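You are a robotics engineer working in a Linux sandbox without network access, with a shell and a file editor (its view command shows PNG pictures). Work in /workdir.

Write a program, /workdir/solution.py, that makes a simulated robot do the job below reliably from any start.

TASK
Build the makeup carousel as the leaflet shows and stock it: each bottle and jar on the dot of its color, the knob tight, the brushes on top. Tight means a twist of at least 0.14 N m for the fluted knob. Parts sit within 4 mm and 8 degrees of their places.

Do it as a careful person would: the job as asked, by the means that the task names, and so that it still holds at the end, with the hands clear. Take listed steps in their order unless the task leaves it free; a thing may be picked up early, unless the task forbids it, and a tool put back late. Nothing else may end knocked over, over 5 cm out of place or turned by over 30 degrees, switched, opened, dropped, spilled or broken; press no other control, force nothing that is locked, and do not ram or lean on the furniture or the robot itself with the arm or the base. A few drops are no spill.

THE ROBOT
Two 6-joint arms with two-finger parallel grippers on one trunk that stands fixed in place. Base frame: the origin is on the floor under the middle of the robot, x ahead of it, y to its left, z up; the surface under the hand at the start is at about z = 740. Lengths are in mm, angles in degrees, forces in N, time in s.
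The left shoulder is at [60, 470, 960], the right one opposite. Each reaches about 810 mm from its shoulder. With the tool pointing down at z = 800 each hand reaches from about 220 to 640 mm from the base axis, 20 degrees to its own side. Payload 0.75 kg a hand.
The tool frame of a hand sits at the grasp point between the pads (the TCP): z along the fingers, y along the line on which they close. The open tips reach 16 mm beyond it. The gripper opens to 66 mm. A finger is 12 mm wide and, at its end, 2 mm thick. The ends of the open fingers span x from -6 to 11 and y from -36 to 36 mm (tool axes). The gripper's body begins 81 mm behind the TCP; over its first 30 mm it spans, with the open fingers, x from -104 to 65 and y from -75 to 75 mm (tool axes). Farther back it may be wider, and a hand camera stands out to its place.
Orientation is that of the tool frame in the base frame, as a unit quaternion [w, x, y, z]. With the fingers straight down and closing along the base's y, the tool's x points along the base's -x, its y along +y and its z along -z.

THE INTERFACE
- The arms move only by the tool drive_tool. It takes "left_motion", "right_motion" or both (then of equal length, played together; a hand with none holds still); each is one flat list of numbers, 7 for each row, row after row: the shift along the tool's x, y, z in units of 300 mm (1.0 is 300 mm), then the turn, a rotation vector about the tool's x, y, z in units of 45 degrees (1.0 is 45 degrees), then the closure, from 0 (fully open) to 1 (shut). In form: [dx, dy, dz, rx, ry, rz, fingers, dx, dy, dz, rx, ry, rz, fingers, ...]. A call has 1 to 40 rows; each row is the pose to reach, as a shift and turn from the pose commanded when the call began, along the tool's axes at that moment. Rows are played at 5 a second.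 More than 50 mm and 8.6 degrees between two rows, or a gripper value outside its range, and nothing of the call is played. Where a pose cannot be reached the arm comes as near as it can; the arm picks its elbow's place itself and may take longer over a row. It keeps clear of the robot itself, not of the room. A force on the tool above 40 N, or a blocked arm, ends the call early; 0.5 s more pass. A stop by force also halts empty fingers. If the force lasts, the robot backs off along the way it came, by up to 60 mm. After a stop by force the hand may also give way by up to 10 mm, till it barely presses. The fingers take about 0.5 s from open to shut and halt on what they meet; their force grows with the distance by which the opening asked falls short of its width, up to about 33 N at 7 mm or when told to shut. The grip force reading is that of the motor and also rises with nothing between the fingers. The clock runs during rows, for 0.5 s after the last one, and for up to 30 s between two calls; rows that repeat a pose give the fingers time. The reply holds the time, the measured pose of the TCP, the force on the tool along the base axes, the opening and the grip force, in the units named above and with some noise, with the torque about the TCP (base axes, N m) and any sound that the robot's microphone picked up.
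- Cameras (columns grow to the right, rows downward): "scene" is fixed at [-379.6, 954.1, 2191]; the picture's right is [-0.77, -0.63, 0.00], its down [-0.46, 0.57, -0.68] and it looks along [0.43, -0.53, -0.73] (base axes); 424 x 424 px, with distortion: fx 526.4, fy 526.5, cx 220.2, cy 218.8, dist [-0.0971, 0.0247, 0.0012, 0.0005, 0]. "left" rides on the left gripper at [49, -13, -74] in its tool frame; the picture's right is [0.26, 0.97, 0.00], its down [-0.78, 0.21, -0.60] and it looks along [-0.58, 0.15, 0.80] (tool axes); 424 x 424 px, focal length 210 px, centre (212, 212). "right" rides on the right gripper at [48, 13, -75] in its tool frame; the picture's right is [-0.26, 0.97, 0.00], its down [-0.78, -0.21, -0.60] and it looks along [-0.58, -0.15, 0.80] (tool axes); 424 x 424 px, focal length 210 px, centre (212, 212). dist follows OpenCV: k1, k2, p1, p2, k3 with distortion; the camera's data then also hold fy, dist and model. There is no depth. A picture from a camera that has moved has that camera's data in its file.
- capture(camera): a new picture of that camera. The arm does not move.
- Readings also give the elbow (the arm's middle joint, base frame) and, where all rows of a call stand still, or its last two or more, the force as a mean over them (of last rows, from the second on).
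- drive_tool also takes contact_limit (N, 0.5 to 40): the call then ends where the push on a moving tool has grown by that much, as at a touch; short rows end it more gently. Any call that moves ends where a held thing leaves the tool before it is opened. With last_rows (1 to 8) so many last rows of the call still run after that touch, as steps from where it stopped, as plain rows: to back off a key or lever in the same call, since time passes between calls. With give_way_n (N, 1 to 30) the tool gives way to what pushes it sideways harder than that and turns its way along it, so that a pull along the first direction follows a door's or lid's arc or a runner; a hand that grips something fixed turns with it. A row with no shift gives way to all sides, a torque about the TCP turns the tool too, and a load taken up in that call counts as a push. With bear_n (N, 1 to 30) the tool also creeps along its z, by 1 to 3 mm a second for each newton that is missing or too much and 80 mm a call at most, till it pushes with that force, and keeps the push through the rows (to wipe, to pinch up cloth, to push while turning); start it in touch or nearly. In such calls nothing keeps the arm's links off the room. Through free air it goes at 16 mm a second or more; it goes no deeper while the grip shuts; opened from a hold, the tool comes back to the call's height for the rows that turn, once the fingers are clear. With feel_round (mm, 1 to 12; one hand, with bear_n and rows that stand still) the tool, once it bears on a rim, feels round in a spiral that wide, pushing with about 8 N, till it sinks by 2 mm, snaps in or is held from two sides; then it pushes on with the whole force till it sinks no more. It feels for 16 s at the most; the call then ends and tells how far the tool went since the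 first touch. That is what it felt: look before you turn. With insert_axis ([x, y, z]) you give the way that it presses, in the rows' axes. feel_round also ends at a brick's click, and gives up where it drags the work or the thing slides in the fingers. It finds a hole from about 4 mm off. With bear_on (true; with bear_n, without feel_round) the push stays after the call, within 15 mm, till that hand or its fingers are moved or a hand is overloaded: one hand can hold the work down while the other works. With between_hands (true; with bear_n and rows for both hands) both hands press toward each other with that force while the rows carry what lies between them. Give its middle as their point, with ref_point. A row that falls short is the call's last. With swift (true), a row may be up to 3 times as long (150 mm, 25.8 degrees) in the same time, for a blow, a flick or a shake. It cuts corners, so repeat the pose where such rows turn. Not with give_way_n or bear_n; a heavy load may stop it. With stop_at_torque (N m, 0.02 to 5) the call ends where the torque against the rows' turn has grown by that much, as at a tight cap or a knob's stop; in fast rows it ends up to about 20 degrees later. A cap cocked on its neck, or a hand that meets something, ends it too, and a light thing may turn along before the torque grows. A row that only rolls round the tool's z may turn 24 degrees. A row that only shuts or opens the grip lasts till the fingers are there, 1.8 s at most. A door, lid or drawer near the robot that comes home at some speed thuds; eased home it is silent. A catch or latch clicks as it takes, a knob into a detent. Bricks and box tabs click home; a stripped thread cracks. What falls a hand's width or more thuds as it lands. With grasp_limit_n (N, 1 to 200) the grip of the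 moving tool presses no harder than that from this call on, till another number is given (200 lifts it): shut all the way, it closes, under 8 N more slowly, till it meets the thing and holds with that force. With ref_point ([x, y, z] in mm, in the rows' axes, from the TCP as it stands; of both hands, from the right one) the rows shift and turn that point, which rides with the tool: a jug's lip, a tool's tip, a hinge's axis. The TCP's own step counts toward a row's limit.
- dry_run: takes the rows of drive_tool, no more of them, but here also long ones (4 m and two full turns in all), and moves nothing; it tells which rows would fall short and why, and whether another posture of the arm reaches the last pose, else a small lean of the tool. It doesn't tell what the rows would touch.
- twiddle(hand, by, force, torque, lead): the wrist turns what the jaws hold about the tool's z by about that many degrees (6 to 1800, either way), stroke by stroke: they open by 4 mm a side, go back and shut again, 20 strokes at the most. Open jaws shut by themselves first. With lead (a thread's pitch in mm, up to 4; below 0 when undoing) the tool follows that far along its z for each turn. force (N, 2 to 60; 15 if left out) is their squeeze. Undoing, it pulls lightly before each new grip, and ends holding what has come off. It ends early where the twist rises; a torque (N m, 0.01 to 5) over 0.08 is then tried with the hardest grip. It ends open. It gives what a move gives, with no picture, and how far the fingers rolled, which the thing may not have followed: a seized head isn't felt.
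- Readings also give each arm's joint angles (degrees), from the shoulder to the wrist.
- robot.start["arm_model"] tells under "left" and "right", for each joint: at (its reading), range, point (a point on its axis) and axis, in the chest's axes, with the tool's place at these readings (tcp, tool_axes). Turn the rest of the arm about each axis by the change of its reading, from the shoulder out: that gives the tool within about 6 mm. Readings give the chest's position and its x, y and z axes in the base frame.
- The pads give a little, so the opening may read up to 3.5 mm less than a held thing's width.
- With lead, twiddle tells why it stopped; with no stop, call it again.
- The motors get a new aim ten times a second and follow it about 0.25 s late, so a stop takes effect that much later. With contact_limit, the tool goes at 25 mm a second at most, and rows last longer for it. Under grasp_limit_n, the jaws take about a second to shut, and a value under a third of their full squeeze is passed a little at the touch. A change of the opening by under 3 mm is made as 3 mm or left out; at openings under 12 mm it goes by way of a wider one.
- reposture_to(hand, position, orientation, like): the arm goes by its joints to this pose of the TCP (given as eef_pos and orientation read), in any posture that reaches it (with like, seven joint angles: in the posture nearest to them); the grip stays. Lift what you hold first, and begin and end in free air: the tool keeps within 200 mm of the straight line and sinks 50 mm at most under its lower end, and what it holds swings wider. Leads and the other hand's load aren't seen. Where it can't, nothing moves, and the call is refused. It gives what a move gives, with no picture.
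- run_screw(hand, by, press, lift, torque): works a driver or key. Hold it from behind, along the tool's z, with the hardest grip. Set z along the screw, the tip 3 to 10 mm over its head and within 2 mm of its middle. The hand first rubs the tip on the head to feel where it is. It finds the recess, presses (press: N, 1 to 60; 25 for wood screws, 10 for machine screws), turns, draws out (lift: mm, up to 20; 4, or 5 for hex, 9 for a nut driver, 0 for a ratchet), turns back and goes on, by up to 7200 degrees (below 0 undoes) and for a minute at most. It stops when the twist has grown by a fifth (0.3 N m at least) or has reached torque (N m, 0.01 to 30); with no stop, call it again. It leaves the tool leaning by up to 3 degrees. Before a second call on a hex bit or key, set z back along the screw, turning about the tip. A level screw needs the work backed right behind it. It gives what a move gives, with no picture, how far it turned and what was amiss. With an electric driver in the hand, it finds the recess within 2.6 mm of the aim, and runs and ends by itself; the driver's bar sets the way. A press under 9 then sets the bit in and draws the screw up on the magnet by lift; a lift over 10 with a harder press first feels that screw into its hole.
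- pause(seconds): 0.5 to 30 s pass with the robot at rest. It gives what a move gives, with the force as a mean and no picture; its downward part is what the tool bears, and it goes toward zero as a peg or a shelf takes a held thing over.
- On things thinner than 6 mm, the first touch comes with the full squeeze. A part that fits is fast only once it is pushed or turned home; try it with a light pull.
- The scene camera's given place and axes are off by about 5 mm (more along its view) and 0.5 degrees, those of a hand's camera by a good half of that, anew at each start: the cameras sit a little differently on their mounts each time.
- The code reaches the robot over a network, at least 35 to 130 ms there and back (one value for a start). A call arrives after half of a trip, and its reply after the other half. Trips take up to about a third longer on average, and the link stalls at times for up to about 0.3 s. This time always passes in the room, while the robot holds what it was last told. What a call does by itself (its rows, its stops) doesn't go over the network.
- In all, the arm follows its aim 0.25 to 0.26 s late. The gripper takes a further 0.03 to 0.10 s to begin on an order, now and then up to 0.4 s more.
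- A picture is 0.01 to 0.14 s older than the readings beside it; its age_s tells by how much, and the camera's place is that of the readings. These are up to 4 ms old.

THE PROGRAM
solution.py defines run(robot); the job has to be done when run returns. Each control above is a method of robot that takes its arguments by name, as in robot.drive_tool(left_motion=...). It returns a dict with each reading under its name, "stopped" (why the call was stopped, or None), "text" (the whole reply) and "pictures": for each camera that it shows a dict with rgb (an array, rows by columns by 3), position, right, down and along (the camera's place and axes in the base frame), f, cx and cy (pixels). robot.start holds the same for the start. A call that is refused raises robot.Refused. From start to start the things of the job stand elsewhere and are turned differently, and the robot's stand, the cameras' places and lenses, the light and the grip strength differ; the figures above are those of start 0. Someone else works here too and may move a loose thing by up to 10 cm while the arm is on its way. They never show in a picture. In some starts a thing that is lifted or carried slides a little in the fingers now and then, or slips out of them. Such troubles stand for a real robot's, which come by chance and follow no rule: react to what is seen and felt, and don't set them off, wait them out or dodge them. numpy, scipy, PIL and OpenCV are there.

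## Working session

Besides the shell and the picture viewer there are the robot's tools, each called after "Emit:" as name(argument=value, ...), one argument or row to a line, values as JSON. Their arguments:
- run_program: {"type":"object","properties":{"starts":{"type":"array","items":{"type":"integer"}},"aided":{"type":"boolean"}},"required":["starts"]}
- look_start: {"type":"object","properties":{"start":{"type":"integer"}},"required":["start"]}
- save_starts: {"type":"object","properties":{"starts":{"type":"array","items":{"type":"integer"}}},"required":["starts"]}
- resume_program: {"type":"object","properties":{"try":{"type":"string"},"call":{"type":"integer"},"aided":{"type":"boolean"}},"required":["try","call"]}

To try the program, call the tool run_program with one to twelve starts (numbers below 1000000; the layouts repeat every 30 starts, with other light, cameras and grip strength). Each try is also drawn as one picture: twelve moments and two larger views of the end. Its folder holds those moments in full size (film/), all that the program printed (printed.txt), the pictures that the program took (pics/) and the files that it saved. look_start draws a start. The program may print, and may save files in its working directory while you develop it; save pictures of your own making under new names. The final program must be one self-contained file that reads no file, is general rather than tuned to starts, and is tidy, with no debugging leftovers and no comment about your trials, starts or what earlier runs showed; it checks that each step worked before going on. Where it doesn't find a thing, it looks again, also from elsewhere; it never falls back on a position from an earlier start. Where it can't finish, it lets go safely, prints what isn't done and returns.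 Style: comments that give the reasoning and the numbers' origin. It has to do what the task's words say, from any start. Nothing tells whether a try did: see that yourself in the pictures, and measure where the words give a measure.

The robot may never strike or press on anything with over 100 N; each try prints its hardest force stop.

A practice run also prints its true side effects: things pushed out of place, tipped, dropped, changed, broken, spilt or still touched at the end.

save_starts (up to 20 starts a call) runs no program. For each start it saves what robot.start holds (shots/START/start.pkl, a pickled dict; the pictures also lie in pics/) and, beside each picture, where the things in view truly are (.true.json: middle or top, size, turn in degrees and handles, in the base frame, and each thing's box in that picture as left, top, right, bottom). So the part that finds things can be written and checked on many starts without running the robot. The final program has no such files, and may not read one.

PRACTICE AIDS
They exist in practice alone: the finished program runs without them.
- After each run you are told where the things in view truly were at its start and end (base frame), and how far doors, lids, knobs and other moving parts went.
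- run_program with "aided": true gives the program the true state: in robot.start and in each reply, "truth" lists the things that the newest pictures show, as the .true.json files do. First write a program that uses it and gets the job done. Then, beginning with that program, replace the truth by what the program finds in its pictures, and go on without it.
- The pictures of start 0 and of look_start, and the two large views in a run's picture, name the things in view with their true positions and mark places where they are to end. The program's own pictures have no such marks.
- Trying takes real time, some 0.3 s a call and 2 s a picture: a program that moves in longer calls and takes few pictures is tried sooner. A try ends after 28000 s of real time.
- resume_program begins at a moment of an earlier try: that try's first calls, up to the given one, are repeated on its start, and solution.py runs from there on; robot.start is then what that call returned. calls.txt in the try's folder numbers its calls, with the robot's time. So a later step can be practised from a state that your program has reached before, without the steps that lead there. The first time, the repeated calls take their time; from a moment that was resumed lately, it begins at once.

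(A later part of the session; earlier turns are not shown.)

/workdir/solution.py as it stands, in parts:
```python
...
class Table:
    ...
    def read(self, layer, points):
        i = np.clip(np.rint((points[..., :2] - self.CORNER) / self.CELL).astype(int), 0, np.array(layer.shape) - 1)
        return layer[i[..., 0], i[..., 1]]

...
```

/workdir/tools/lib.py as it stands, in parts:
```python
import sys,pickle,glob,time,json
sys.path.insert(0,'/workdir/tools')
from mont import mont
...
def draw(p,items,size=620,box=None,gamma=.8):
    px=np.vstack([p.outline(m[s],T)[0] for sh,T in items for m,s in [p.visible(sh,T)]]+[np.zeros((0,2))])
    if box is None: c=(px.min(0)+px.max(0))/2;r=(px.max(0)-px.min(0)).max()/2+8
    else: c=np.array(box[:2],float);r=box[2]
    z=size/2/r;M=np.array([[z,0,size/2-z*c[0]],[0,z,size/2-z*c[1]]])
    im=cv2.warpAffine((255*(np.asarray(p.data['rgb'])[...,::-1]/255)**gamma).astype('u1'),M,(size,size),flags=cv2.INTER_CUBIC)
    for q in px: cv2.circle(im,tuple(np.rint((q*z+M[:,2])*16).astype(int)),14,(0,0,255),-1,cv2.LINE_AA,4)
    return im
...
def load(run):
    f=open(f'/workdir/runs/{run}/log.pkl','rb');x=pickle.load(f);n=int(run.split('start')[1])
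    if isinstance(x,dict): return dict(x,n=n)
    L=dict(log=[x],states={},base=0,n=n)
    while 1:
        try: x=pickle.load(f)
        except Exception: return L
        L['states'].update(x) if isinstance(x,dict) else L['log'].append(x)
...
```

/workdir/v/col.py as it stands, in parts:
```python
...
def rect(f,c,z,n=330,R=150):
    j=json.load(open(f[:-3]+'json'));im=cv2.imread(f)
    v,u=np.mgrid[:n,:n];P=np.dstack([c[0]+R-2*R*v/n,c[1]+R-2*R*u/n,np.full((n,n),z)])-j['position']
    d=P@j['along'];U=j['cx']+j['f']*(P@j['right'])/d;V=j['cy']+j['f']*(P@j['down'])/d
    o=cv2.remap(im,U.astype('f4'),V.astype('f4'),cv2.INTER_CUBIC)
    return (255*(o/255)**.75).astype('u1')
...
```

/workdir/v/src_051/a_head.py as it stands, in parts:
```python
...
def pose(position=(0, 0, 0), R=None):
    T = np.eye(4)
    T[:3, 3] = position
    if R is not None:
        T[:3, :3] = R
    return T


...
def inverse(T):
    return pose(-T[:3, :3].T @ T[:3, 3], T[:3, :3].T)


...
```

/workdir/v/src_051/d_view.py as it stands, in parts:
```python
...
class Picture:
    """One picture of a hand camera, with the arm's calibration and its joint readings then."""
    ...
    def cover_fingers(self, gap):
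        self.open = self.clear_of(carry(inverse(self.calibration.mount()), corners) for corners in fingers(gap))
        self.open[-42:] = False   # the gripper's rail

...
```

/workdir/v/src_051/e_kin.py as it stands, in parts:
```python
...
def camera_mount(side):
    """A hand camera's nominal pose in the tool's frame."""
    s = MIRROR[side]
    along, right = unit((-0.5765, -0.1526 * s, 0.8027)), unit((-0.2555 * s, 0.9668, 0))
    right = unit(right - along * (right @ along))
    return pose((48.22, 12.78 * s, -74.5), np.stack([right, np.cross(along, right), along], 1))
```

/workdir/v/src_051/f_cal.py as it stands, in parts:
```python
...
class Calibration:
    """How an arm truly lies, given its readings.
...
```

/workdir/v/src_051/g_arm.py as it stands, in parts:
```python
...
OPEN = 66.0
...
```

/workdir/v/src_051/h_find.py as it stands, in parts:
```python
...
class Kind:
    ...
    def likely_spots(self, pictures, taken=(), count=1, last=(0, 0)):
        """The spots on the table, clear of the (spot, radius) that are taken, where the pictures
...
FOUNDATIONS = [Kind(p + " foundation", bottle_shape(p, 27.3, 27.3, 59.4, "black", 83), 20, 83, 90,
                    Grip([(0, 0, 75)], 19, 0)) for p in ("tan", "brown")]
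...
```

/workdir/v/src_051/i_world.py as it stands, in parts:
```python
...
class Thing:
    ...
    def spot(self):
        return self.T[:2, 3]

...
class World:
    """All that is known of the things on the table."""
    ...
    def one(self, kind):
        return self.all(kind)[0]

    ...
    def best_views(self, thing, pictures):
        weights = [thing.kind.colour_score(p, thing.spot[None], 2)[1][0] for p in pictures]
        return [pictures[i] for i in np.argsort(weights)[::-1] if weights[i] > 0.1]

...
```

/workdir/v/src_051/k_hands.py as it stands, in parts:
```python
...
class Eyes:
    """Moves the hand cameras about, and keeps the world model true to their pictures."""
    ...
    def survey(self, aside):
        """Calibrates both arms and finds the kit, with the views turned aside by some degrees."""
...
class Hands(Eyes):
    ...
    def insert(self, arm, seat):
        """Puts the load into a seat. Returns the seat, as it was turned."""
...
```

View /workdir/v/a.png

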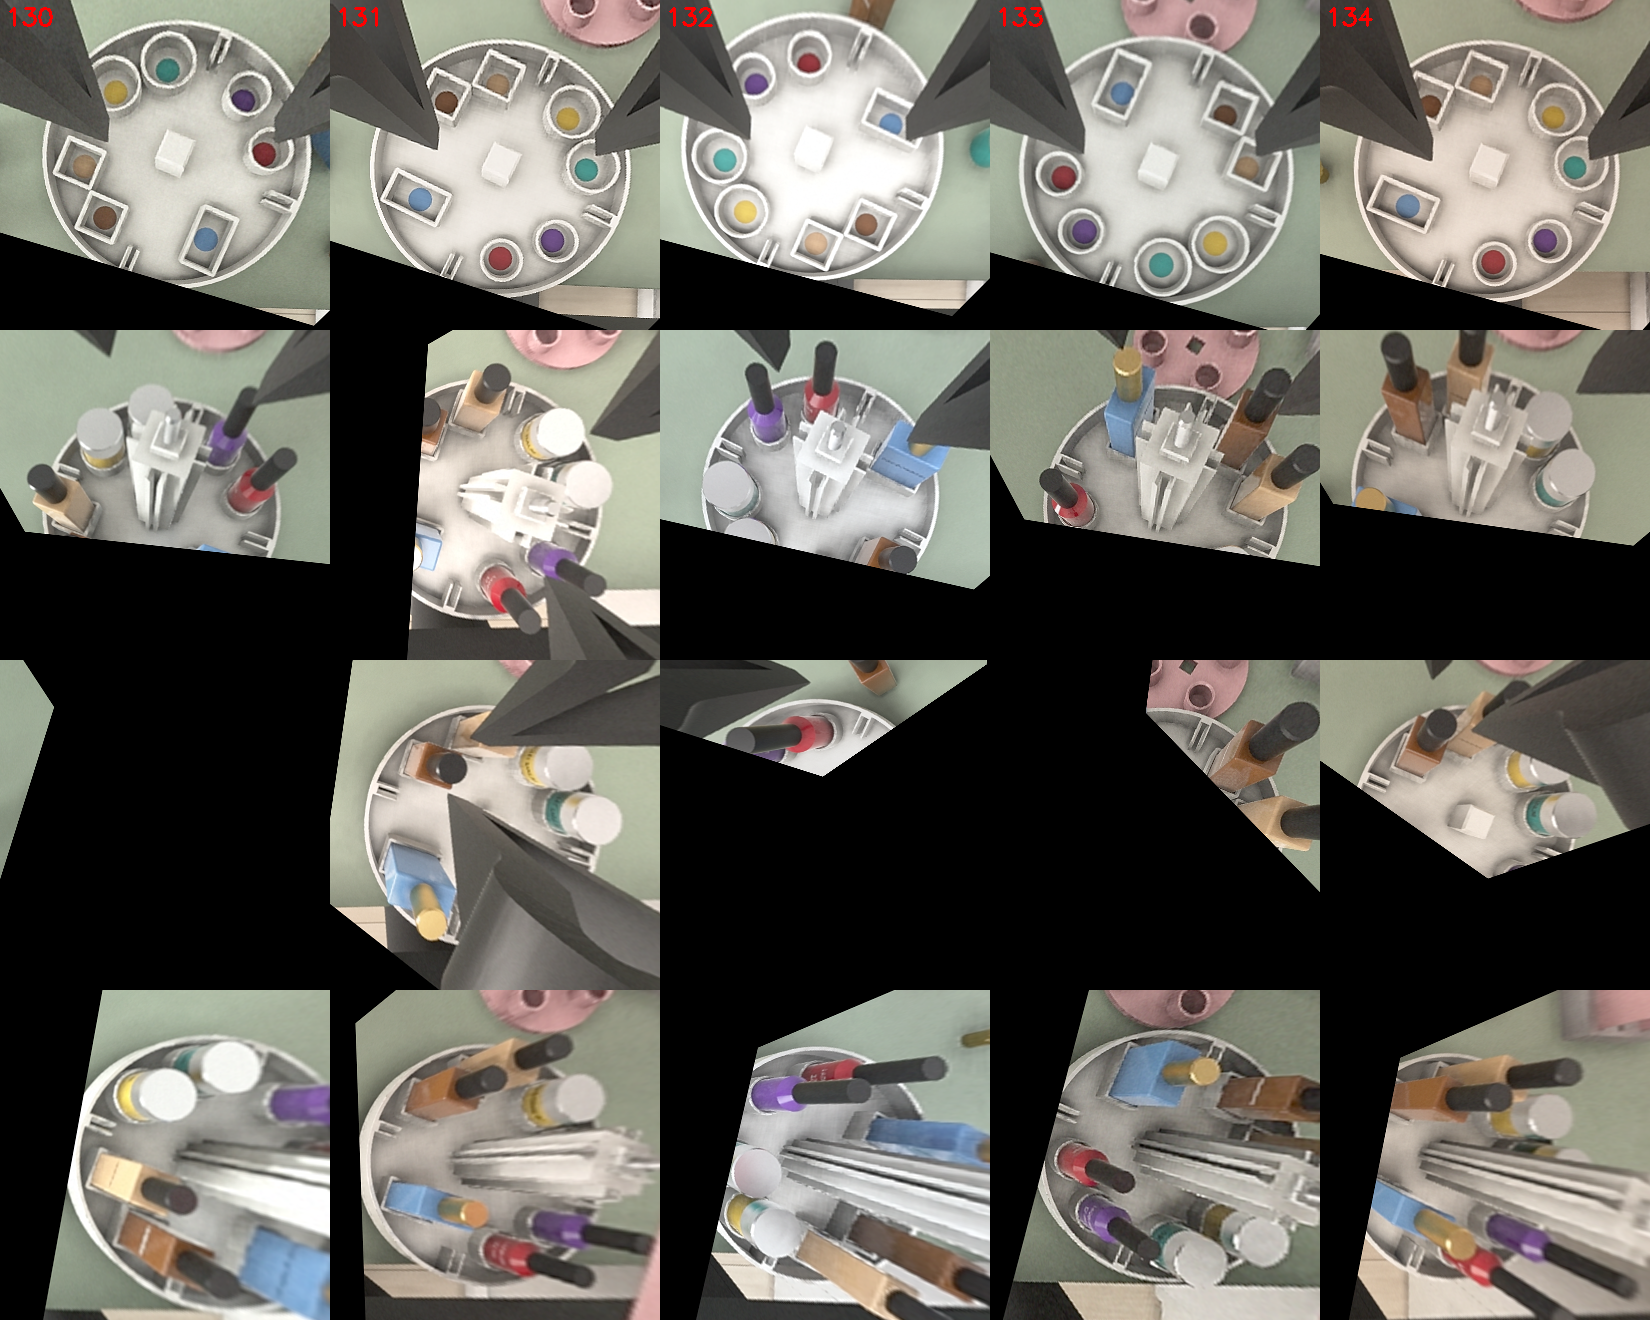

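View /workdir/v/b.png

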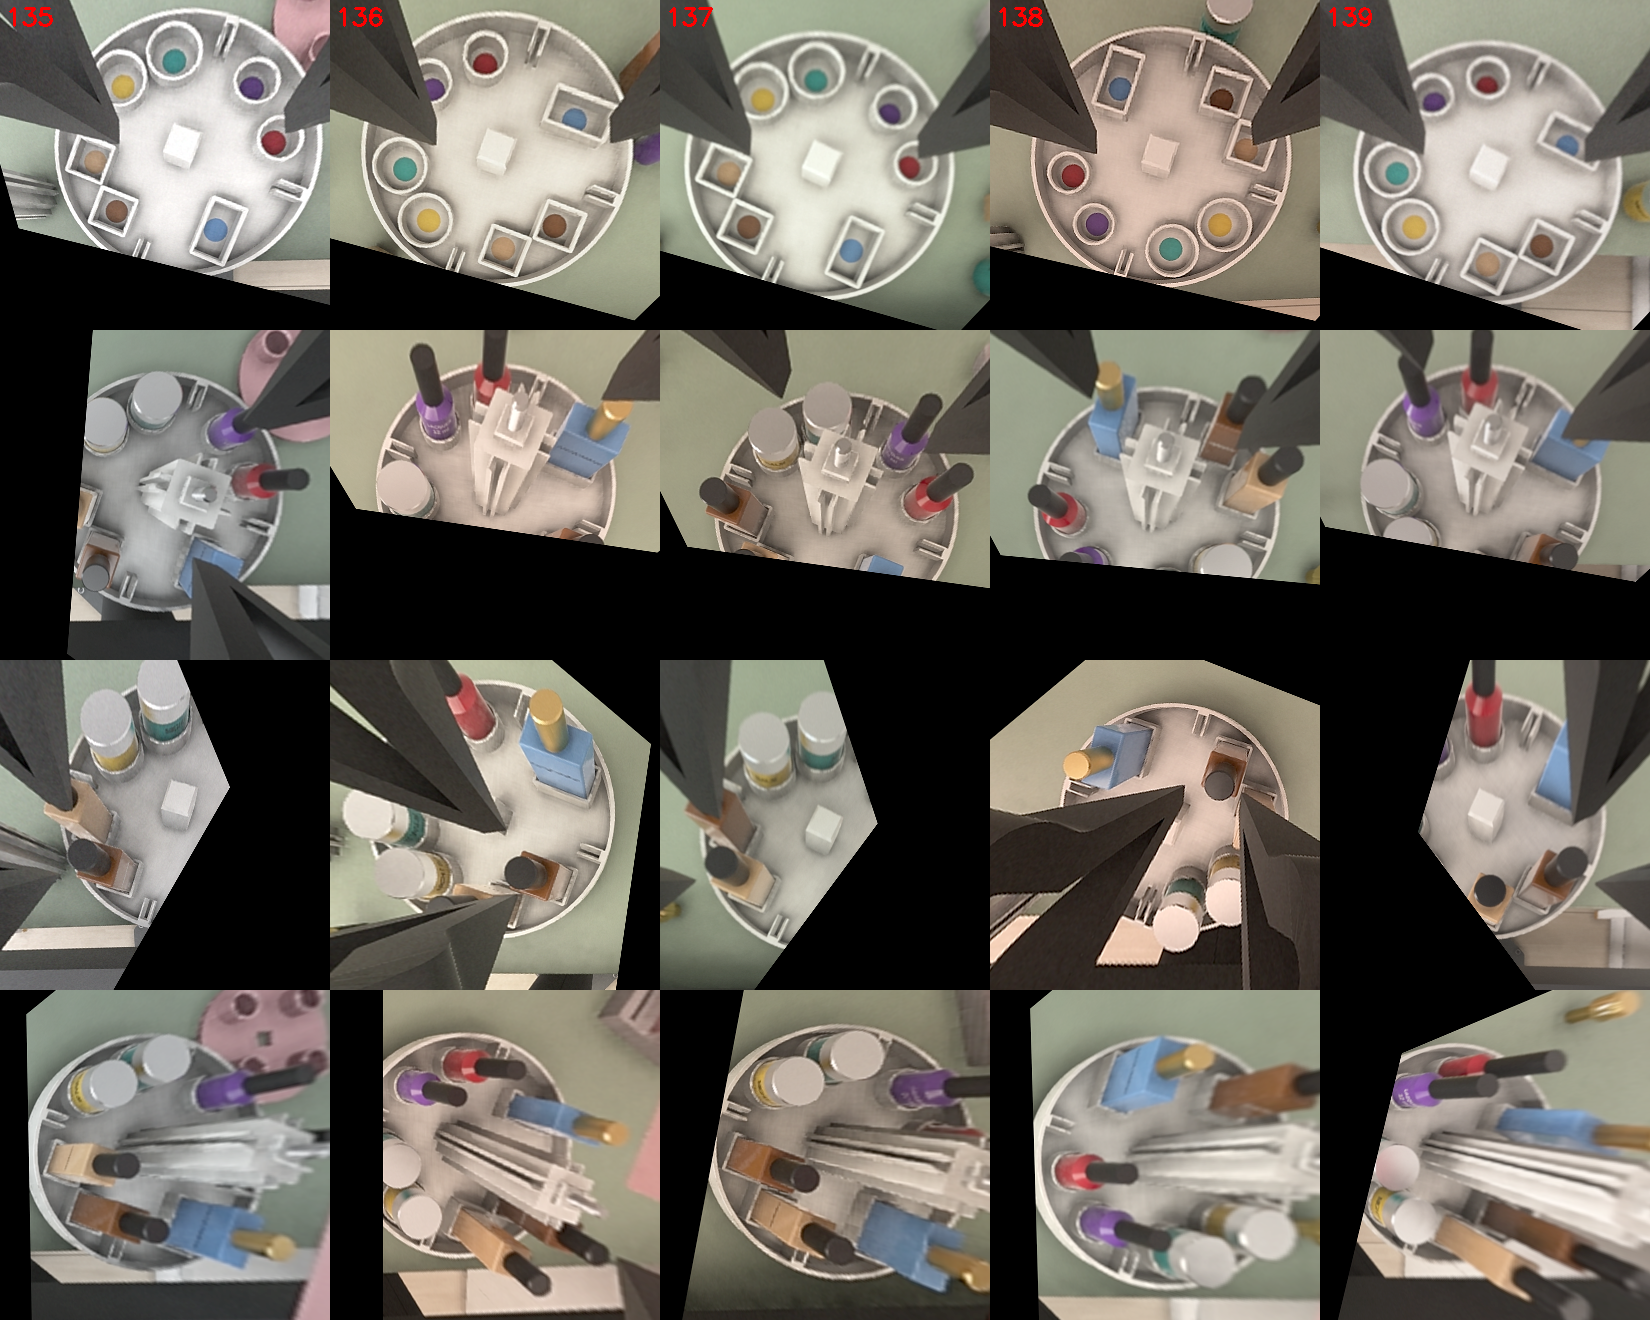

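```bash
cd /workdir; cmp solution.py runs/051_start130/solution.py && echo same; grep -n "#" solution.py | grep -i -E "start|trial|earlier run|run [0-9]|debug|todo|test" | head -20; grep -n "print(" solution.py; python3 - <<'E'
import ast,collections,re
src=open('solution.py').read();t=ast.parse(src)
names=collections.Counter(re.findall(r'[A-Za-z_]\w*',src))
for n in ast.walk(t):
    if isinstance(n,(ast.FunctionDef,ast.ClassDef)) and names[n.name]<2 and not n.name.startswith('__'): print('unused def',n.name)
    if isinstance(n,ast.FunctionDef):
        st={x.id for x in ast.walk(n) if isinstance(x,ast.Name) and isinstance(x.ctx,ast.Store)}
        ld={x.id for x in ast.walk(n) if isinstance(x,ast.Name) and isinstance(x.ctx,ast.Load)}
        u=st-ld-{'_'}
        if u: print('unused local',n.name,u)
for n in t.body:
    if isinstance(n,ast.Assign):
        for x in ast.walk(n.targets[0]):
            if isinstance(x,ast.Name) and names[x.id]<2: print('unused const',x.id)
E
```

```text
same
496:FAINTEST_EDGE = 4.0   # grey levels a pixel: about twice what the grain makes
714:# Link sizes as robot.start["arm_model"] gives them. Joints are counted as on the right arm;
2346:                print("Try %d with the %s: %s." % (attempt + 1, thing.name, trouble))
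2485:        print("The %s was put in its place, but cannot be made out there." % thing.name)
2607:                print("Looking over the table: %s." % trouble)
2659:            print("Giving up: %s." % trouble)
2660:    print("Not done: " + "; ".join(job.undone()) + "." if job.undone() else "The carousel is built and stocked.")
```

```bash
cd /workdir; cat src/h_find.py; sed -n 1,60p src/c_parts.py
```

```text
# ------------------------------------------------------------------------ finding things

# Where the pads go on a part, how wide it is there, and the turns at which they lie flat on it
# (a period as for parts). The fingertips reach 9 mm lower than these points. With the tool's best
# tilt, its camera sees past the part's top to its foot.
Grip = collections.namedtuple("Grip", "points width period tilt", defaults=[0])


class Kind:
    """A sort of part. It looks the same after a turn by its period; 0 means that it is round.
    Its mass (kg) is what an arm has to bear, and its lead the point that enters its seat first."""

    def __init__(self, name, shape, radius, height, period=0, grip=None, mass=0.05, proxy=None, lead=(0, 0, 0)):
        self.name, self.shape, self.radius, self.height, self.period = name, shape, radius, height, period
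        self.grip, self.mass, self.lead = grip, mass, lead
        self.proxy = proxy or shape   # what its colours are looked for with
        self.doubt = 12 if proxy else 4   # px by which the colours alone may misplace it

    def balls(self):
        """Points all over it, as balls without a radius."""
        points = self.shape.edges(np.array([1e4, 0, 0]))[:, :3]
        low = points * (1, 1, 0)
        points = np.vstack([points, low, low * 0.5])
        _, first = np.unique(np.rint(points / (4 + self.radius / 7)), axis=0, return_index=True)
        return np.c_[points[first], np.zeros(len(first))]

    def width(self, grasp):
        """How wide it is between the pads of a tool that has this pose in its frame."""
        pads = carry(grasp, [PAD + (x, 0, z) for x in (-4, 0, 4) for z in (-4, 0, 4)])
        return 2e4 * self.shape.cast(pads, carry(grasp, (0, 1e4, 0)))[1].max()

    @functools.cache
    def pattern(self, slant):
        """Points on the part and on the table round it, with their paints and weights, for an eye
        that lies toward +x, slant degrees from straight above. They hold for any turn of the part."""
        R = turn(1, slant)
        middle = UP * self.height / 2
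        eye = middle + R[:, 2] * 420
        half = 1.25 * np.hypot(self.radius, self.height / 2 * R[0, 2]) + 8
        u, v = np.meshgrid(*[np.linspace(-half, half, 41)] * 2)
        rays = middle + np.outer(u, R[:, 0]) + np.outer(v, R[:, 1]) - eye
        ground = eye - rays * (eye[2] / rays[:, 2:])
        names = np.array([str(paint) for paint, _, _ in self.proxy.solids] + ["ground"])
        casts = [self.proxy.cast(ground @ turn(2, yaw), eye @ turn(2, yaw)) for yaw in (0, 30, 60, 90)]
        seen = np.array([names[which] for which, _ in casts])
        paints = np.where((seen == seen[0]).all(0), seen[0], "None")
        away = cv2.distanceTransform((seen == "ground").all(0).reshape(u.shape).astype(np.uint8), cv2.DIST_L2, 3)
        away = away.ravel() * half / 20
        paints[(paints == "ground") & ((away < 3) | (away > 8 + half / 20))] = "None"
        points = ground + casts[0][1][:, None] * (eye - ground)
        groups = {p: np.flatnonzero(paints == p) for p in sorted(set(paints) - {"None"})}
        shares = {p: np.sqrt(len(i)) for p, i in groups.items() if p != "ground"}
        shares["ground"] = 0.4 * sum(shares.values())
        pattern = []
        for paint, i in groups.items():
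            share = shares[paint] / sum(shares.values())
            i = i[np.random.RandomState(0).permutation(len(i))[:int(4 + 60 * share)]]
            pattern.append((paint, points[i], share))
        return pattern

    def colour_score(self, picture, spots, thinning=1):
        """For each spot on the table: how much the picture looks as if the part stood there
        (0 to 1), and how much that view counts."""
        camera = picture.camera
        back = inverse(camera)
        feet = np.c_[spots, np.full(len(spots), TABLE_Z)]
        to_eye = camera[:3, 3] - feet - UP * self.height / 2
        distance = np.linalg.norm(to_eye, axis=1)
        slants = 10 * np.rint(np.degrees(np.arccos(to_eye[:, 2] / distance)) / 10).astype(int)
        middles = carry(back, feet + UP * self.height / 2)
        in_view = (middles[:, 2] > 30) & (np.abs(middles[:, :2]).max(1) < middles[:, 2] + self.radius)
        score, cover = np.zeros((2, len(spots)))
        for slant in np.unique(slants[in_view & (slants <= 60)]):
            i = np.flatnonzero(in_view & (slants == slant))
            toward = unit(to_eye[i] * (1, 1, 0))
            axes = np.stack([toward, np.cross(UP, toward), toward * 0 + UP], 1) @ camera[:3, :3]
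            for paint, points, share in self.pattern(int(slant)):
                pixels = picture.project(carry(back, feet[i])[:, None] + points[::thinning] @ axes)
                shown = picture.shows(pixels)
                u, v = np.moveaxis(np.rint(pixels).astype(int) * shown[..., None], -1, 0)
                # A geometric mean over the paints, so that each of them has to be there.
                alike = ((likeness(picture.tints[v, u], paint) * shown).sum(1) + 0.03) / (shown.sum(1) + 0.1)
                score[i] += share * np.log(np.maximum(alike, 0.01))
                cover[i] += share * shown.mean(1)
        return np.exp(score) * (cover > 0), np.clip(2 * cover - 1, 0, 1) * np.minimum(350 / distance, 1.5) ** 2

    def likely_spots(self, pictures, taken=(), count=1, last=(0, 0)):
        """The spots on the table, clear of the (spot, radius) that are taken, where the pictures
        together best show the part: (score, spot). Its last known spot is looked at first."""
        def agreement(spots, thinning):
            scores, weights = np.moveaxis([self.colour_score(p, spots, thinning) for p in pictures], 1, 0)
            return (scores * weights).sum(0) / (weights.sum(0) + 0.03 * len(pictures))

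        def grid(middle, half, step):
            x, y = np.meshgrid(*(m + np.arange(-(h // step), h // step + 1) * step for m, h in zip(middle, half)))
            return np.c_[x.ravel(), y.ravel()]

        step = 4 + self.radius // 4
        spots = grid((455, 0), (305, 700), step)   # all that the arms reach of the table
        for at, radius in taken:
            spots = spots[np.linalg.norm(spots - at, axis=1) > self.radius + radius - 6]
        rough, found = agreement(spots, 4), []
        seeds = [last] if np.linalg.norm(spots - last, axis=1).min() < step else []
        for _ in range(count):
            seeds.append(spots[rough.argmax()])
            rough[np.linalg.norm(spots - seeds[-1], axis=1) < 2 * self.radius] = -1
        for spot in seeds:
            for _ in range(3):   # uphill, until the best spot is no longer at the grid's border
                near = grid(spot, (step, step), step / 5)
                scores = agreement(near, 1)
                spot, moved = near[scores.argmax()], np.abs(near[scores.argmax()] - spot).max()
                if moved < 0.7 * step:
                    break
            if all(norm(spot - other) > step / 4 for _, other in found):
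                found.append((scores.max(), spot))
        return sorted(found, key=lambda offer: -offer[0])


def lump(paint, radius, z0, z1):
    s = Shape()
    s.solid(paint, prism(polygon(radius), z0, z1))
    return s


def rack_proxy():
    s = lump("pink", 40, 30, 80)
    s.solid(None, prism(rectangle(104, 116), 0, 20))
    return s


FOOT = Kind("foot", foot_shape(), 75, 52, 0, Grip([(0, 0, 38)], 16, 0), 0.0)   # it is never lifted
RING = Kind("glide ring", ring_shape(), 28, 12, 0, Grip([(0, 0, 10.5)], 56, 0))
TURNTABLE = Kind("turntable", turntable_shape(), 113, 38, 360, Grip([(0, 0, 19)], 24, 90), 0.35)
JARS = [Kind(p + " jar", jar_shape(p), 20.5, 40.7, 0, Grip([(0, 0, 29)], 40.8, 0)) for p in ("yellow", "teal")]
LACQUERS = [Kind(p + " lacquer", lacquer_shape(p), 15, 74, 0, Grip([(0, 0, 56)], 16.2, 0)) for p in ("purple", "red")]
PERFUME = Kind("perfume", bottle_shape("blue", 45, 23.4, 56, "gold", 79), 26, 79, 180, Grip([(0, 0, 71)], 19, 0))
FOUNDATIONS = [Kind(p + " foundation", bottle_shape(p, 27.3, 27.3, 59.4, "black", 83), 20, 83, 90,
                    Grip([(0, 0, 75)], 19, 0)) for p in ("tan", "brown")]
COLUMN = Kind("column", column_shape(), 24, 122, 90, Grip([(0, 0, 82)], 46, 90), 0.1)
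DIVIDER = Kind("divider", divider_shape(), 44, 100, 360,
               Grip([(-16, 0, 80), (-20, 0, 88), (-30, 0, 92), (-34, 0, 96)], 4, 180, 13), lead=(-44, 0, 0))
DECK = Kind("deck", deck_shape(), 70, 20, 90, Grip([(*at, 17.5) for at in CUPS], 30, 0), 0.12)
KNOB = Kind("knob", knob_shape(), 14.8, 37, 0, Grip([(0, 0, 26)], 29.6, 0))
BRUSH = Kind("brush", brush_shape(), 17.3, 70, 0, Grip([(0, 0, 57)], 34.8, 0, 15))
RACK = Kind("rack", rack_shape(RACK_SLOTS), 70, 104, 180, proxy=rack_proxy())
EMPTY_RACK = Kind("rack", rack_shape(), 78, 20, 360, proxy=lump("rack", 52, 0, 20))
# In the order of the search: a thing that has the colours of another comes after it.
KIT = [TURNTABLE, FOOT, DECK, RACK, PERFUME, *LACQUERS, *JARS, *FOUNDATIONS, *[BRUSH] * 4, RING, COLUMN, KNOB]


QUARTERS = [upright(0, 0, 0, yaw) for yaw in range(0, 360, 90)]


def toppled(kind, paint, middles, height, rolls=(0,), slope=0):
    """How a part lies once it has fallen over. It is looked for by the paint that it has round a
    point, one of middles mm up its axis, which is then height mm above the table. Returns a kind
    that stands for this patch of paint, and the part's poses in that kind's frame."""
    patch = Kind(kind.name, kind.shape, height, 2 * height, proxy=lump(paint, 0.9 * height, 0, 1.8 * height))
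    rests = [quarter @ pose(UP * height, turn(1, 90 - slope) @ turn(2, roll)) @ pose(-UP * middle)
             for quarter, roll, middle in itertools.product(QUARTERS, rolls, middles)]
    return patch, rests + [pose(UP * kind.height, turn(1, 180))] * (kind in SQUAT)


SQUAT = [*JARS, KNOB]   # these can also come to stand on their heads
TOPPLED = {PERFUME: [toppled(PERFUME, "blue", [28], 11.7, [90]), toppled(PERFUME, "blue", [28], 22.5)],
           COLUMN: [toppled(COLUMN, "white", [36, 66], 22.5, [0, 34, 56])],
           KNOB: [toppled(KNOB, "gold", [24], 14.5)],
           BRUSH: [toppled(BRUSH, "bristle", [58], 16.6, slope=5)],
           **{kind: [toppled(kind, kind.name.split()[0], [middle], height)] for kinds, middle, height in
              ((JARS, 16, 20), (LACQUERS, 19, 15), (FOUNDATIONS, 30, 13.7)) for kind in kinds}}
# How far up its axis a toppled part can be held, if its usual grip is out of reach.
BELLY = {PERFUME: 28, COLUMN: 45, KNOB: 10, BRUSH: 20,
         **dict.fromkeys(JARS + LACQUERS, 18), **dict.fromkeys(FOUNDATIONS, 25)}


# ----------------------------------------------------------------------------- the survey

LANDMARKS = [FOOT, TURNTABLE, DECK, PERFUME, *LACQUERS, FOUNDATIONS[0]]   # none is like anything else


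def finger_sighting(pictures, gap):
    """Where the camera sits on its mount. The fingers are all that stays sharp in a mean picture."""
    first = pictures[0]
    mean = Picture(dict(first.data, rgb=np.mean([p.data["rgb"] for p in pictures], 0)), first.calibration, first.q)
    fit = mean.fit(fingers_shape(gap), inverse(camera_mount(first.calibration.side)),
                   firmness(Calibration.SPREAD[12:]), reaches=(24, 16, 10, 6, 4, 3, 2, 1.5, 1.5))
    if fit.match < 0.7:
        raise Trouble("a hand camera does not show its fingers where they should be")
    return Sighting(first.calibration, first.q, None, fit)


def colour_sightings(pictures):
    """Rough bearings of the landmarks, picture by picture, for a first calibration."""
    sightings, places = [], {}
    for kind in LANDMARKS:
        found = [(*kind.likely_spots([p])[0], p) for p in pictures]
        scores, spots = np.array([f[0] for f in found]), np.array([f[1] for f in found])
        # Uncalibrated views of one thing lie up to some 60 mm apart.
        friends = (np.linalg.norm(spots[:, None] - spots, axis=2) < 60) & (scores > 0.5)
        group = np.flatnonzero(friends[(friends @ scores ** 4).argmax()])
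        if len(group) < 2:
            continue
        places[kind] = upright(*spots[group].mean(0), TABLE_Z)
        for i in group:
            p = found[i][2]
            T = inverse(p.camera) @ upright(*spots[i], TABLE_Z)
            ray = unit(inverse(T)[:3, 3])
            info = np.zeros((6, 6))
            info[:3, :3] = (np.eye(3) - 0.99 * np.outer(ray, ray)) / 4.0 ** 2
            sightings.append(Sighting(p.calibration, p.q, kind, Fit(T, info, 1.0, 1.0)))
    return sightings, places


# --------------------------------------------------------------------------------- parts
# All sizes were measured in close-up pictures of the hand cameras.

def foot_shape():
    s = Shape(2.93)
    s.circle(72.5, 14)
    s.solid("gold", prism(polygon(72.5), 0, 14))
    s.barrel("steel", 8, 14, 49)
    s.circle(5.4, 52)
    return s


def ring_shape():
    s = Shape()
    s.barrel("steel", 28, 1, 12, bore=8.55)
    s.circle(28, 1)
    s.circle(28, 12)
    s.circle(8.55, 12, hole=True)
    return s


# The turntable's pockets: the middle, the kind of thing that fits, and the pocket's turn.
POCKETS = [((36.55, 72.6), "jar"), ((72.6, 36.55), "jar"), ((72.6, -36.55), "lacquer"), ((36.55, -72.6), "lacquer"),
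           ((-54.1, -56.0), "perfume"), ((-36.55, 72.6), "foundation"), ((-72.6, 36.55), "foundation")]
FLOOR, POCKET_TOP = 5.0, 19.0   # heights on the turntable


def turntable_shape():
    s = Shape(2.93)
    s.circle(113, 20.2, "white")
    s.circle(109.25, 20.2, "white", hole=True)
    s.solid("white", prism(polygon(113), 0, 20.2), prism(polygon(109.9), FLOOR - 0.5, 99))
    for at, kind in POCKETS:
        if kind in ("jar", "lacquer"):
            inner, outer = (20.65, 23.75) if kind == "jar" else (15.5, 18.65)
            s.circle(outer, POCKET_TOP, "white", at)
            s.circle(inner, POCKET_TOP - 1, "white", at, hole=True)
            outer, inner = polygon(outer, at), polygon(inner * 1.01, at)
        else:
            sizes = ((48.0, 25.3), (55.0, 32.8)) if kind == "perfume" else ((29.3, 29.3), (36.9, 36.9))
            inner, outer = (rectangle(*size, at) for size in sizes)
            s.loop(outer, POCKET_TOP, "white")
            s.loop(inner, POCKET_TOP - 1, "white", hole=True)
        s.solid("white", prism(outer, FLOOR, POCKET_TOP), prism(inner, 0, 99))
        s.circle(10.8, FLOOR + 0.3, "black", at)
    for yaw, y in itertools.product(range(0, 360, 90), (4.8, -4.8)):
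        wall = rectangle(24.5, 1.85, (97.2, y), yaw)
        s.loop(wall, 20.3, "white")
        s.solid("white", prism(wall, FLOOR, 20.3))
    s.loop(rectangle(24, 24), 36.2)
    s.solid("white", prism(rectangle(24, 24), FLOOR, 36.2))
    return s


def jar_shape(paint):
    s = Shape()
    s.barrel(paint, 19.9, 3, 29)
    s.circle(19.9, 3, paint)
```

```bash
cd /workdir; cat src/d_view.py; cat tools/rs.py
```

```text
# ------------------------------------------------------------------------------ pictures

FAINTEST_EDGE = 4.0   # grey levels a pixel: about twice what the grain makes
EDGE_NOISE = 0.8      # px; neighbouring points err together, so more than one point's scatter

# Each paint's log(R/G), log(B/G) and log brightness, less those of the table top, which takes
# out a camera's cast and exposure.
GREY = np.array([0.09, 0.11])
PAINTS = {"table": (0, 0, -0.05), "white": (0.09, 0.11, 0.1), "steel": (0.09, 0.12, 0.1), "black": (0.09, 0.08, -1.2),
          "gold": (0.29, -0.33, -0.1), "pink": (0.37, 0.16, 0), "rack": (0.17, 0.14, -0.2),
          "red": (0.95, 0.12, -0.6), "purple": (0.37, 0.68, -0.45), "yellow": (0.21, -0.6, -0.4),
          "teal": (-0.52, 0.04, -0.55), "blue": (-0.25, 0.41, -0.15), "tan": (0.27, -0.145, -0.1),
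          "brown": (0.43, -0.23, -0.7), "bristle": (0.38, -0.08, -0.4)}

# A fitted pose, its inverse covariance, the share of the visible outline that lies on edges,
# and the share of the outline that is visible.
Fit = collections.namedtuple("Fit", "T info match visible")


def evidence(fit):
    """How much speaks for a fit. About a quarter of any outline finds edges by chance."""
    return fit.visible * (fit.match - 0.25)


def tint(rgb):
    logs = np.log(np.asarray(rgb, np.float32) + 4)
    return np.stack([logs[..., 0] - logs[..., 1], logs[..., 2] - logs[..., 1], logs.mean(-1)], -1)


def likeness(tints, paint):
    """From 0 to 1, how well tints (relative to the table's) go with a paint."""
    if paint == "ground":   # the table, or the robot's black plate behind it
        return np.maximum(likeness(tints, "table"), 0.6 * likeness(tints, "black"))
    ideal = np.array(PAINTS[paint], np.float32)
    off = tints - ideal
    if paint == "black":
        return np.clip((-0.5 - tints[..., 2]) / 0.4, 0, 1) * (np.abs(off[..., :2]).max(-1) < 0.25)
    # Gloss, shade and blur change a paint's saturation and brightness much more than its hue.
    depth = norm(ideal[:2] - GREY)
    x, y = unit(ideal[:2] - GREY) if depth > 0.05 else (1, 0)
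    miss = (((off[..., 0] * x + off[..., 1] * y) / (0.04 + 0.45 * depth ** 1.5)) ** 2
            + ((off[..., 1] * x - off[..., 0] * y) / (0.04 + 0.07 * depth)) ** 2 + (off[..., 2] / 0.6) ** 2)
    return 1 / (1 + (miss / 2) ** 2)


class Picture:
    """One picture of a hand camera, with the arm's calibration and its joint readings then."""

    def __init__(self, data, calibration, q):
        self.data, self.calibration, self.q = data, calibration, q
        self.skew = np.zeros(3)   # a correction of the camera's place
        self.focal = data["f"]
        # The given centre counts from the picture's corner, arrays from the first pixel's middle.
        self.centre = np.array([data["cx"], data["cy"]]) - 0.5
        self.smooth = self.blurred(0.6)
        self.open = np.ones(self.smooth.shape[:2], bool)

    def blurred(self, by):
        return cv2.GaussianBlur(np.asarray(self.data["rgb"], np.float32), (0, 0), by)

    @property
    def camera(self):
        return shifted(self.calibration.tool(self.q) @ self.calibration.mount(), self.skew)

    def slopes(self):
        soft = self.blurred(1.0)
        return (np.stack([cv2.Sobel(soft, -1, 1, 0), cv2.Sobel(soft, -1, 0, 1)], -1) / 8).astype(np.float16)

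    def tints(self):
        soft = self.blurred(1.0)
        tints = tint(soft)
        red, blue = tints[..., 0], tints[..., 1]
        green = self.open & (np.abs(red + blue + 0.25) < 0.12) & (np.abs(red - blue - 0.08) < 0.32)
        tints -= np.median(tints[green], 0) if green.sum() > 500 else np.float32((-0.04, -0.2, 4.85))
        # An overexposed pixel has lost the camera's cast along with its colour.
        tints[(soft.min(-1) > 215) & (soft.max(-1) > 243)] = PAINTS["white"]
        return tints

    def clear_of(self, bodies):
        """The pixels that show none of some convex bodies, given by points in the camera's frame."""
        covered = np.zeros(self.open.shape, np.uint8)
        for points in bodies:
            cv2.fillConvexPoly(covered, cv2.convexHull(np.rint(self.project(points)).astype(np.int32)), 1)
        return cv2.dilate(covered, np.ones((5, 5), np.uint8)) == 0

    def cover_fingers(self, gap):
        self.open = self.clear_of(carry(inverse(self.calibration.mount()), corners) for corners in fingers(gap))
        self.open[-42:] = False   # the gripper's rail

    def without(self, things):
        """A copy that leaves out what these things account for."""
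        bodies = [carry(inverse(self.camera) @ t.T, t.kind.balls[:, :3]) for t in things]
        rest = copy.copy(self)
        rest.tints, rest.slopes = self.tints, self.slopes
        rest.open = self.open & self.clear_of(points for points in bodies if points[:, 2].min() > 20)
        return rest

    def project(self, points):
        return points[..., :2] / np.maximum(points[..., 2:], 1.0) * self.focal + self.centre

    def rays(self, pixels):
        flat = (np.asarray(pixels, float) - self.centre) / self.focal
        return np.concatenate([flat, np.ones_like(flat[..., :1])], -1)

    def shows(self, pixels):
        i = np.rint(pixels).astype(int)
        size = np.array(self.open.shape[::-1])
        inside = ((i >= 3) & (i < size - 3)).all(-1)
        i = np.clip(i, 0, size - 1)
        return inside & self.open[i[..., 1], i[..., 0]]

    def sample(self, pixels):
        pixels = pixels.astype(np.float32)
        return cv2.remap(self.smooth, pixels[..., 0], pixels[..., 1], cv2.INTER_CUBIC, borderMode=cv2.BORDER_REPLICATE)

    def outline(self, marks, T):
        """Pixels and inward normals of edge points of a part at T (in the camera's frame)."""
        points = carry(T, marks[:, :3])
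        pixels = self.project(points)
        run = self.project(points + marks[:, 3:6] @ T[:3, :3].T) - pixels
        return pixels, unit(run)[:, ::-1] * (1, -1), np.linalg.norm(run, axis=1) * points[:, 2] / self.focal

    def visible(self, shape, T, others=(), most=4000):
        """Which of a shape's edge points this picture shows; others are (shape, pose) in the way."""
        eye = inverse(T)[:3, 3]
        marks = shape.edges(eye)
        marks = marks[::1 + len(marks) // most]
        pixels, _, length = self.outline(marks, T)
        seen = self.shows(pixels) & (length > 0.12) & (carry(T, marks[:, :3])[:, 2] > 15)
        for other, where in [(shape, T), *others]:
            i = np.flatnonzero(seen)
            back = inverse(where)
            seen[i] = ~other.hides(carry(back @ T, marks[i, :3]), back[:3, 3])
        return marks, seen

    def edge_strength(self, pixels, normals, cues, steps):
        """Colour slope across each edge at the given steps along its normal."""
        along = normals[:, ::-1] * (1, -1)
        grid = pixels[:, None] + np.r_[steps[0] - 0.5, steps, steps[-1] + 0.5][:, None] * normals[:, None]
        colour = sum(self.sample(grid + k * along[:, None]) for k in (-1, 0, 1)) / 3
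        slope = colour[:, 2:] - colour[:, :-2]
        agrees = (slope * cues[:, None]).sum(-1) >= 0
        return np.linalg.norm(slope, axis=-1) * agrees

    def nearest_edges(self, pixels, normals, cues, reach):
        """How far along each normal the likeliest edge lies, and its strength (0 for none)."""
        steps = np.arange(-np.ceil(reach) - 0.5, np.ceil(reach) + 0.6, 0.5)
        s = self.edge_strength(pixels, normals, cues, steps)
        before, here, after = s[:, :-2], s[:, 1:-1], s[:, 2:]
        peak = (here >= before) & (here > after) & (here > FAINTEST_EDGE)
        merit = peak * np.sqrt(here) * np.exp(-0.5 * (steps[1:-1] / (0.6 * reach)) ** 2)
        row, k = np.arange(len(s)), merit.argmax(1)
        a, b, c = before[row, k], here[row, k], after[row, k]
        fine = np.clip(0.25 * (a - c) / np.minimum(a - 2 * b + c, -1e-6), -0.25, 0.25)
        return steps[1:-1][k] + fine, b * peak[row, k]

    def fit(self, shape, T, prior, others=(), reaches=(4, 3, 2.5, 2, 1.5, 1.5), start=None):
        """Slides a shape onto the picture's edges; prior is the firmness of the expected pose T."""
        expected, T = T, T if start is None else start
        for i, reach in enumerate(reaches):
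            if i % 3 == 0:
                marks, seen = self.visible(shape, T, others)
                marks = marks[seen]
            if len(marks) < 12:
                return Fit(T, np.zeros((6, 6)), 0.0, 0.0)
            pixels, normals, _ = self.outline(marks, T)
            points = carry(T, marks[:, :3])
            # Close up, the shapes' own errors of about 0.6 mm are more than a pixel.
            slack = np.clip(0.6 * self.focal / points[:, 2], 0.9, 1.8)
            reach = max(reach, np.median(slack) + 0.6)
            gaps, strength = self.nearest_edges(pixels, normals, marks[:, 6:], reach)
            pull = np.c_[normals, -(normals * points[:, :2]).sum(1) / points[:, 2]] * self.focal / points[:, 2:]
            pull = pull @ T[:3, :3]
            J = np.c_[pull, np.radians(np.cross(marks[:, :3], pull))]
            step, back = np.zeros(6), offset(T, expected)
            for _ in range(3):
                miss = gaps - J @ step
                weight = np.minimum(strength / 15, 1) / (1 + (miss * 4 / reach) ** 2) / EDGE_NOISE ** 2
                info = J.T @ (J * weight[:, None])
                step = np.linalg.solve(info + prior, J.T @ (weight * gaps) + prior @ back)
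            T = T @ nudge(step)
        return Fit(T, info, float(np.mean((strength > 0) & (np.abs(miss) < slack))), len(marks) / len(seen))

    def search(self, shape, guesses, span, others=()):
        """Slides each guess by up to span pixels onto the most edges. Returns (score, pose) of each."""
        results = []
        for T in guesses:
            marks, seen = self.visible(shape, T, others, most=400)
            marks = marks[seen]
            if len(marks) < 12:
                results.append((0.0, T))
                continue
            pixels, normals, _ = self.outline(marks, T)
            grid = np.rint(pixels).astype(int)[:, :, None] + np.arange(-span, span + 1)
            grid = np.clip(grid, 0, len(self.open) - 1)
            slope = np.einsum("nvuck,nk->nvuc", self.slopes[grid[:, 1, :, None], grid[:, 0, None, :]], normals)
            agrees = np.einsum("nvuc,nc->nvu", slope, marks[:, 6:]) >= 0
            score = (np.minimum(np.linalg.norm(slope, axis=-1), 12) * agrees).mean(0)
            v, u = np.unravel_index(score.argmax(), score.shape)
            results.append((score.max(), self.slid(T, pixels.mean(0), (u - span, v - span))))
        return results

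    def paint_match(self, shape, T, height):
        """From 0 to 1, how well the colours along a solid part's axis go with its paints."""
        points = np.outer(np.linspace(0.1, 0.95, 18) * height, UP)
        pixels = np.rint(self.project(carry(T, points))).astype(int)
        paints = [shape.solids[k][0] for k in shape.cast(points, inverse(T)[:3, 3])[0]]
        alike = [likeness(self.tints[v, u], paint) for (u, v), paint in zip(pixels, paints)
                 if paint and self.shows(np.array([u, v]))]
        return np.mean(alike or [0.85])   # with no paint in sight, what a true match mostly gets

    def slid(self, T, pixel, by):
        """The pose T, swung about the camera so that its picture moves by so many pixels."""
        swing = np.cross(unit(self.rays(pixel)), unit(self.rays(np.add(pixel, by))))
        return nudge(np.r_[0, 0, 0, np.degrees(swing)]) @ T
"""replays the survey of a logged run offline; caches the Job"""
from lib import *
import os
RUNS={int(r.split('start')[1]):r for r in ['025_start3','024_start7','027_start5']+[os.path.basename(p) for p in sorted(glob.glob('/workdir/runs/02[89]*')+glob.glob('/workdir/runs/030*'))]}
class Replay:
    Refused=KeyError
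    def __init__(s,L): s.log=L['log'];s.start=s.log[0][2];s.i=0
    def capture(s,camera):
        s.i=next(i for i in range(s.i+1,len(s.log)) if s.log[i][0]=='capture');return s.log[s.i][2]
    def drive_tool(s,**kw):
        nxt=next((i for i in range(s.i+1,len(s.log)) if s.log[i][0]=='capture'),len(s.log))
        side='left' if 'left_motion' in kw else 'right'
        ok=[i for i in range(s.i+1,nxt) if side+'_motion' in s.log[i][1]]
        return s.log[ok[-1]][2] if ok else s.log[max(i for i in range(s.i+1) if s.log[i][0]!='capture')][2]
Eyes.log=lambda s,*a:None
Eyes.mark=lambda s,*a:None
def replay(run):
    L=load(run);h=Job(Replay(L));P=[];tour=h.tour
    h.tour=lambda arm,a=0:(P.extend(tour(arm)),P[-9:])[1]
    try: h.survey(0);err=''
    except Trouble as e: err=str(e)
    del h.tour
    return h,P,L,err
NAMES={'foot':'carousel foot','ring':'glide ring','turntable':'big turntable','deck':'top deck','column':'grooved column','perfume':'perfume bottle','jar':'balm jar','lacquer':'nail lacquer','foundation':'foundation bottle','brush':'kabuki brush','divider':'divider'}
def compare(h,L):
    tr=[]
    for n,kw,r in L['log'][:49]: tr+=r.get('truth') or []
    A=[];B=[];N=[];un=[]
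    for t in h.world.things:
        c=[x for x in tr if x['name']==NAMES.get(t.name.split()[-1])]
        if c:
            b=min(c,key=lambda x:norm(x['centre'][:2]-t.spot))
            if norm(b['centre'][:2]-t.spot)<30: A.append(t.spot);B.append(b['centre'][:2]);N.append((t,b));continue
        if t.kind not in(EMPTY_RACK,KNOB): un.append((t.name,t.spot.round()))
    A=np.array(A);B=np.array(B);a=A-A.mean(0);b=B-B.mean(0);th=np.degrees(np.arctan2((a[:,0]*b[:,1]-a[:,1]*b[:,0]).sum(),(a*b).sum()));res=np.linalg.norm(a@turn(2,th)[:2,:2].T-b,axis=1)
    yaw=[(t.name,round(wrap(yaw_of(t.T)+th-b['yaw'],min(t.kind.period,90)))) for t,b in N if t.kind.period]
    return 'shift',(B-A).mean(0),round(th,1),'max',res.max().round(1),N[res.argmax()][0].name,'yaw',[y for y in yaw if abs(y[1])>2],un
if __name__=='__main__':
    for n in map(int,sys.argv[1:]):
        t0=time.time();h,P,L,err=replay(RUNS.get(n) or os.path.basename(glob.glob('/workdir/runs/*_start%d'%n)[-1]));print(n,err,*compare(h,L),round(time.time()-t0),flush=True)
        if not err: open('/workdir/v/sv%d.pkl'%n,'wb').write(save_state(h,h.arms[0].robot))
```

```bash
cd /workdir; cat src/e_kin.py src/f_cal.py | grep -n "def \|class " ; cat > tools/rp.py <<'E'
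"""replays the survey of a clean run from its saved pictures"""
from lib import *
import os
from PIL import Image
Eyes.log=lambda s,*a:None
Eyes.mark=lambda s,*a:None
def files(run):
    return sorted((f for f in glob.glob(f'/workdir/runs/{run}/pics/*.png') if 'scene' not in f),key=lambda f:int(os.path.basename(f).split('_')[0]))
def picture(f,cal):
    side='left' if 'left' in f else 'right';j=json.load(open(f[:-3]+'json'))
    R=Rotation.from_matrix(np.c_[j['right'],j['down'],j['along']]).as_matrix()
    q=Calibration(side).reading_for(pose(j['position'],R)@inverse(camera_mount(side)))
    p=Picture(dict(j,rgb=np.asarray(Image.open(f).convert('RGB'))),cal[side],q);p.file=f;p.cover_fingers(OPEN);return p
class FakeArm:
    def __init__(s,side): s.side=side;s.q=None
    def track(s,*a): pass
    def reading_for(s,T): return np.zeros(6)
def replay(run):
    fs=[f for f in files(run) if int(os.path.basename(f).split('_')[0])>0][:18]
    h=Eyes.__new__(Eyes);h.world=World();h.arms=[FakeArm('left'),FakeArm('right')];P=[]
    for a in h.arms: a.q=np.zeros(6)
    def tour(arm,aside=0):
        ps=[picture(f,{arm.side:arm.calibration}) for f in fs if arm.side in f];P.extend(ps);return ps
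    h.tour=tour
    try: h.survey(0);err=''
    except Trouble as e: err=str(e)
    del h.tour
    return h,P,err
E
cat > v/i1.py <<'E'
import sys;sys.path.insert(0,'/workdir/tools')
from rp import *
h,P,err=replay('051_start137');print(err,len(P))
for t in h.world.things: print(t.name,t.spot.round())
for k in FOUNDATIONS: print(k.name,[(round(s,2),p.round()) for s,p in k.likely_spots(P,(),4)])
ims=[]
for k in FOUNDATIONS:
    t=h.world.one(k)
    for p in h.world.best_views(t,P)[:4]: ims.append(draw(p,[(k.shape,inverse(p.camera)@t.T)],300))
cv2.imwrite('/workdir/v/a.png',np.vstack([np.hstack(ims[:4]),np.hstack((ims[4:]+[ims[0]*0]*4)[:4])]))
E
time python3 v/i1.py
```

```text
13:def chain(side, q):
27:def jacobian(side, q):
34:def solve_joints(side, T):
48:def strain(q):
57:def read_joints(side, reply):
69:def gravity_load(side, q, mass=0.0):
81:def camera_mount(side):
91:class Calibration:
100:    def __init__(self, side):
105:    def true_joints(self, q):
108:    def tool(self, q):
111:    def mount(self):
114:    def reading_for(self, T):
122:    def sensitivity(self, q):
134:def adjust(sightings, places):
 18
turntable [399. 538.]
foot [392. 143.]
deck [479. -54.]
rack [ 448. -242.]
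perfume [ 362. -365.]
purple lacquer [ 461. -378.]
red lacquer [287. -16.]
yellow jar [ 201. -333.]
teal jar [ 223. -202.]
tan foundation [292. 256.]
brown foundation [ 256. -105.]
brush [230. 647.]
brush [211. 376.]
brush [386. 305.]
brush [520. 200.]
glide ring [214.  64.]
column [201. 216.]
knob [251. 151.]
divider [ 445. -200.]
divider [ 447. -228.]
divider [ 449. -256.]
divider [ 451. -284.]
tan foundation [(np.float64(0.56), array([ 257., -104.])), (np.float64(0.5), array([293., 256.])), (np.float64(0.43), array([194., 383.])), (np.float64(0.4), array([194., 373.]))]
brown foundation [(np.float64(0.62), array([293., 256.])), (np.float64(0.51), array([194., 376.])), (np.float64(0.47), array([194., 392.])), (np.float64(0.4), array([ 257., -104.]))]
real	0m30.712s
user	0m30.750s
sys	0m0.116s
```

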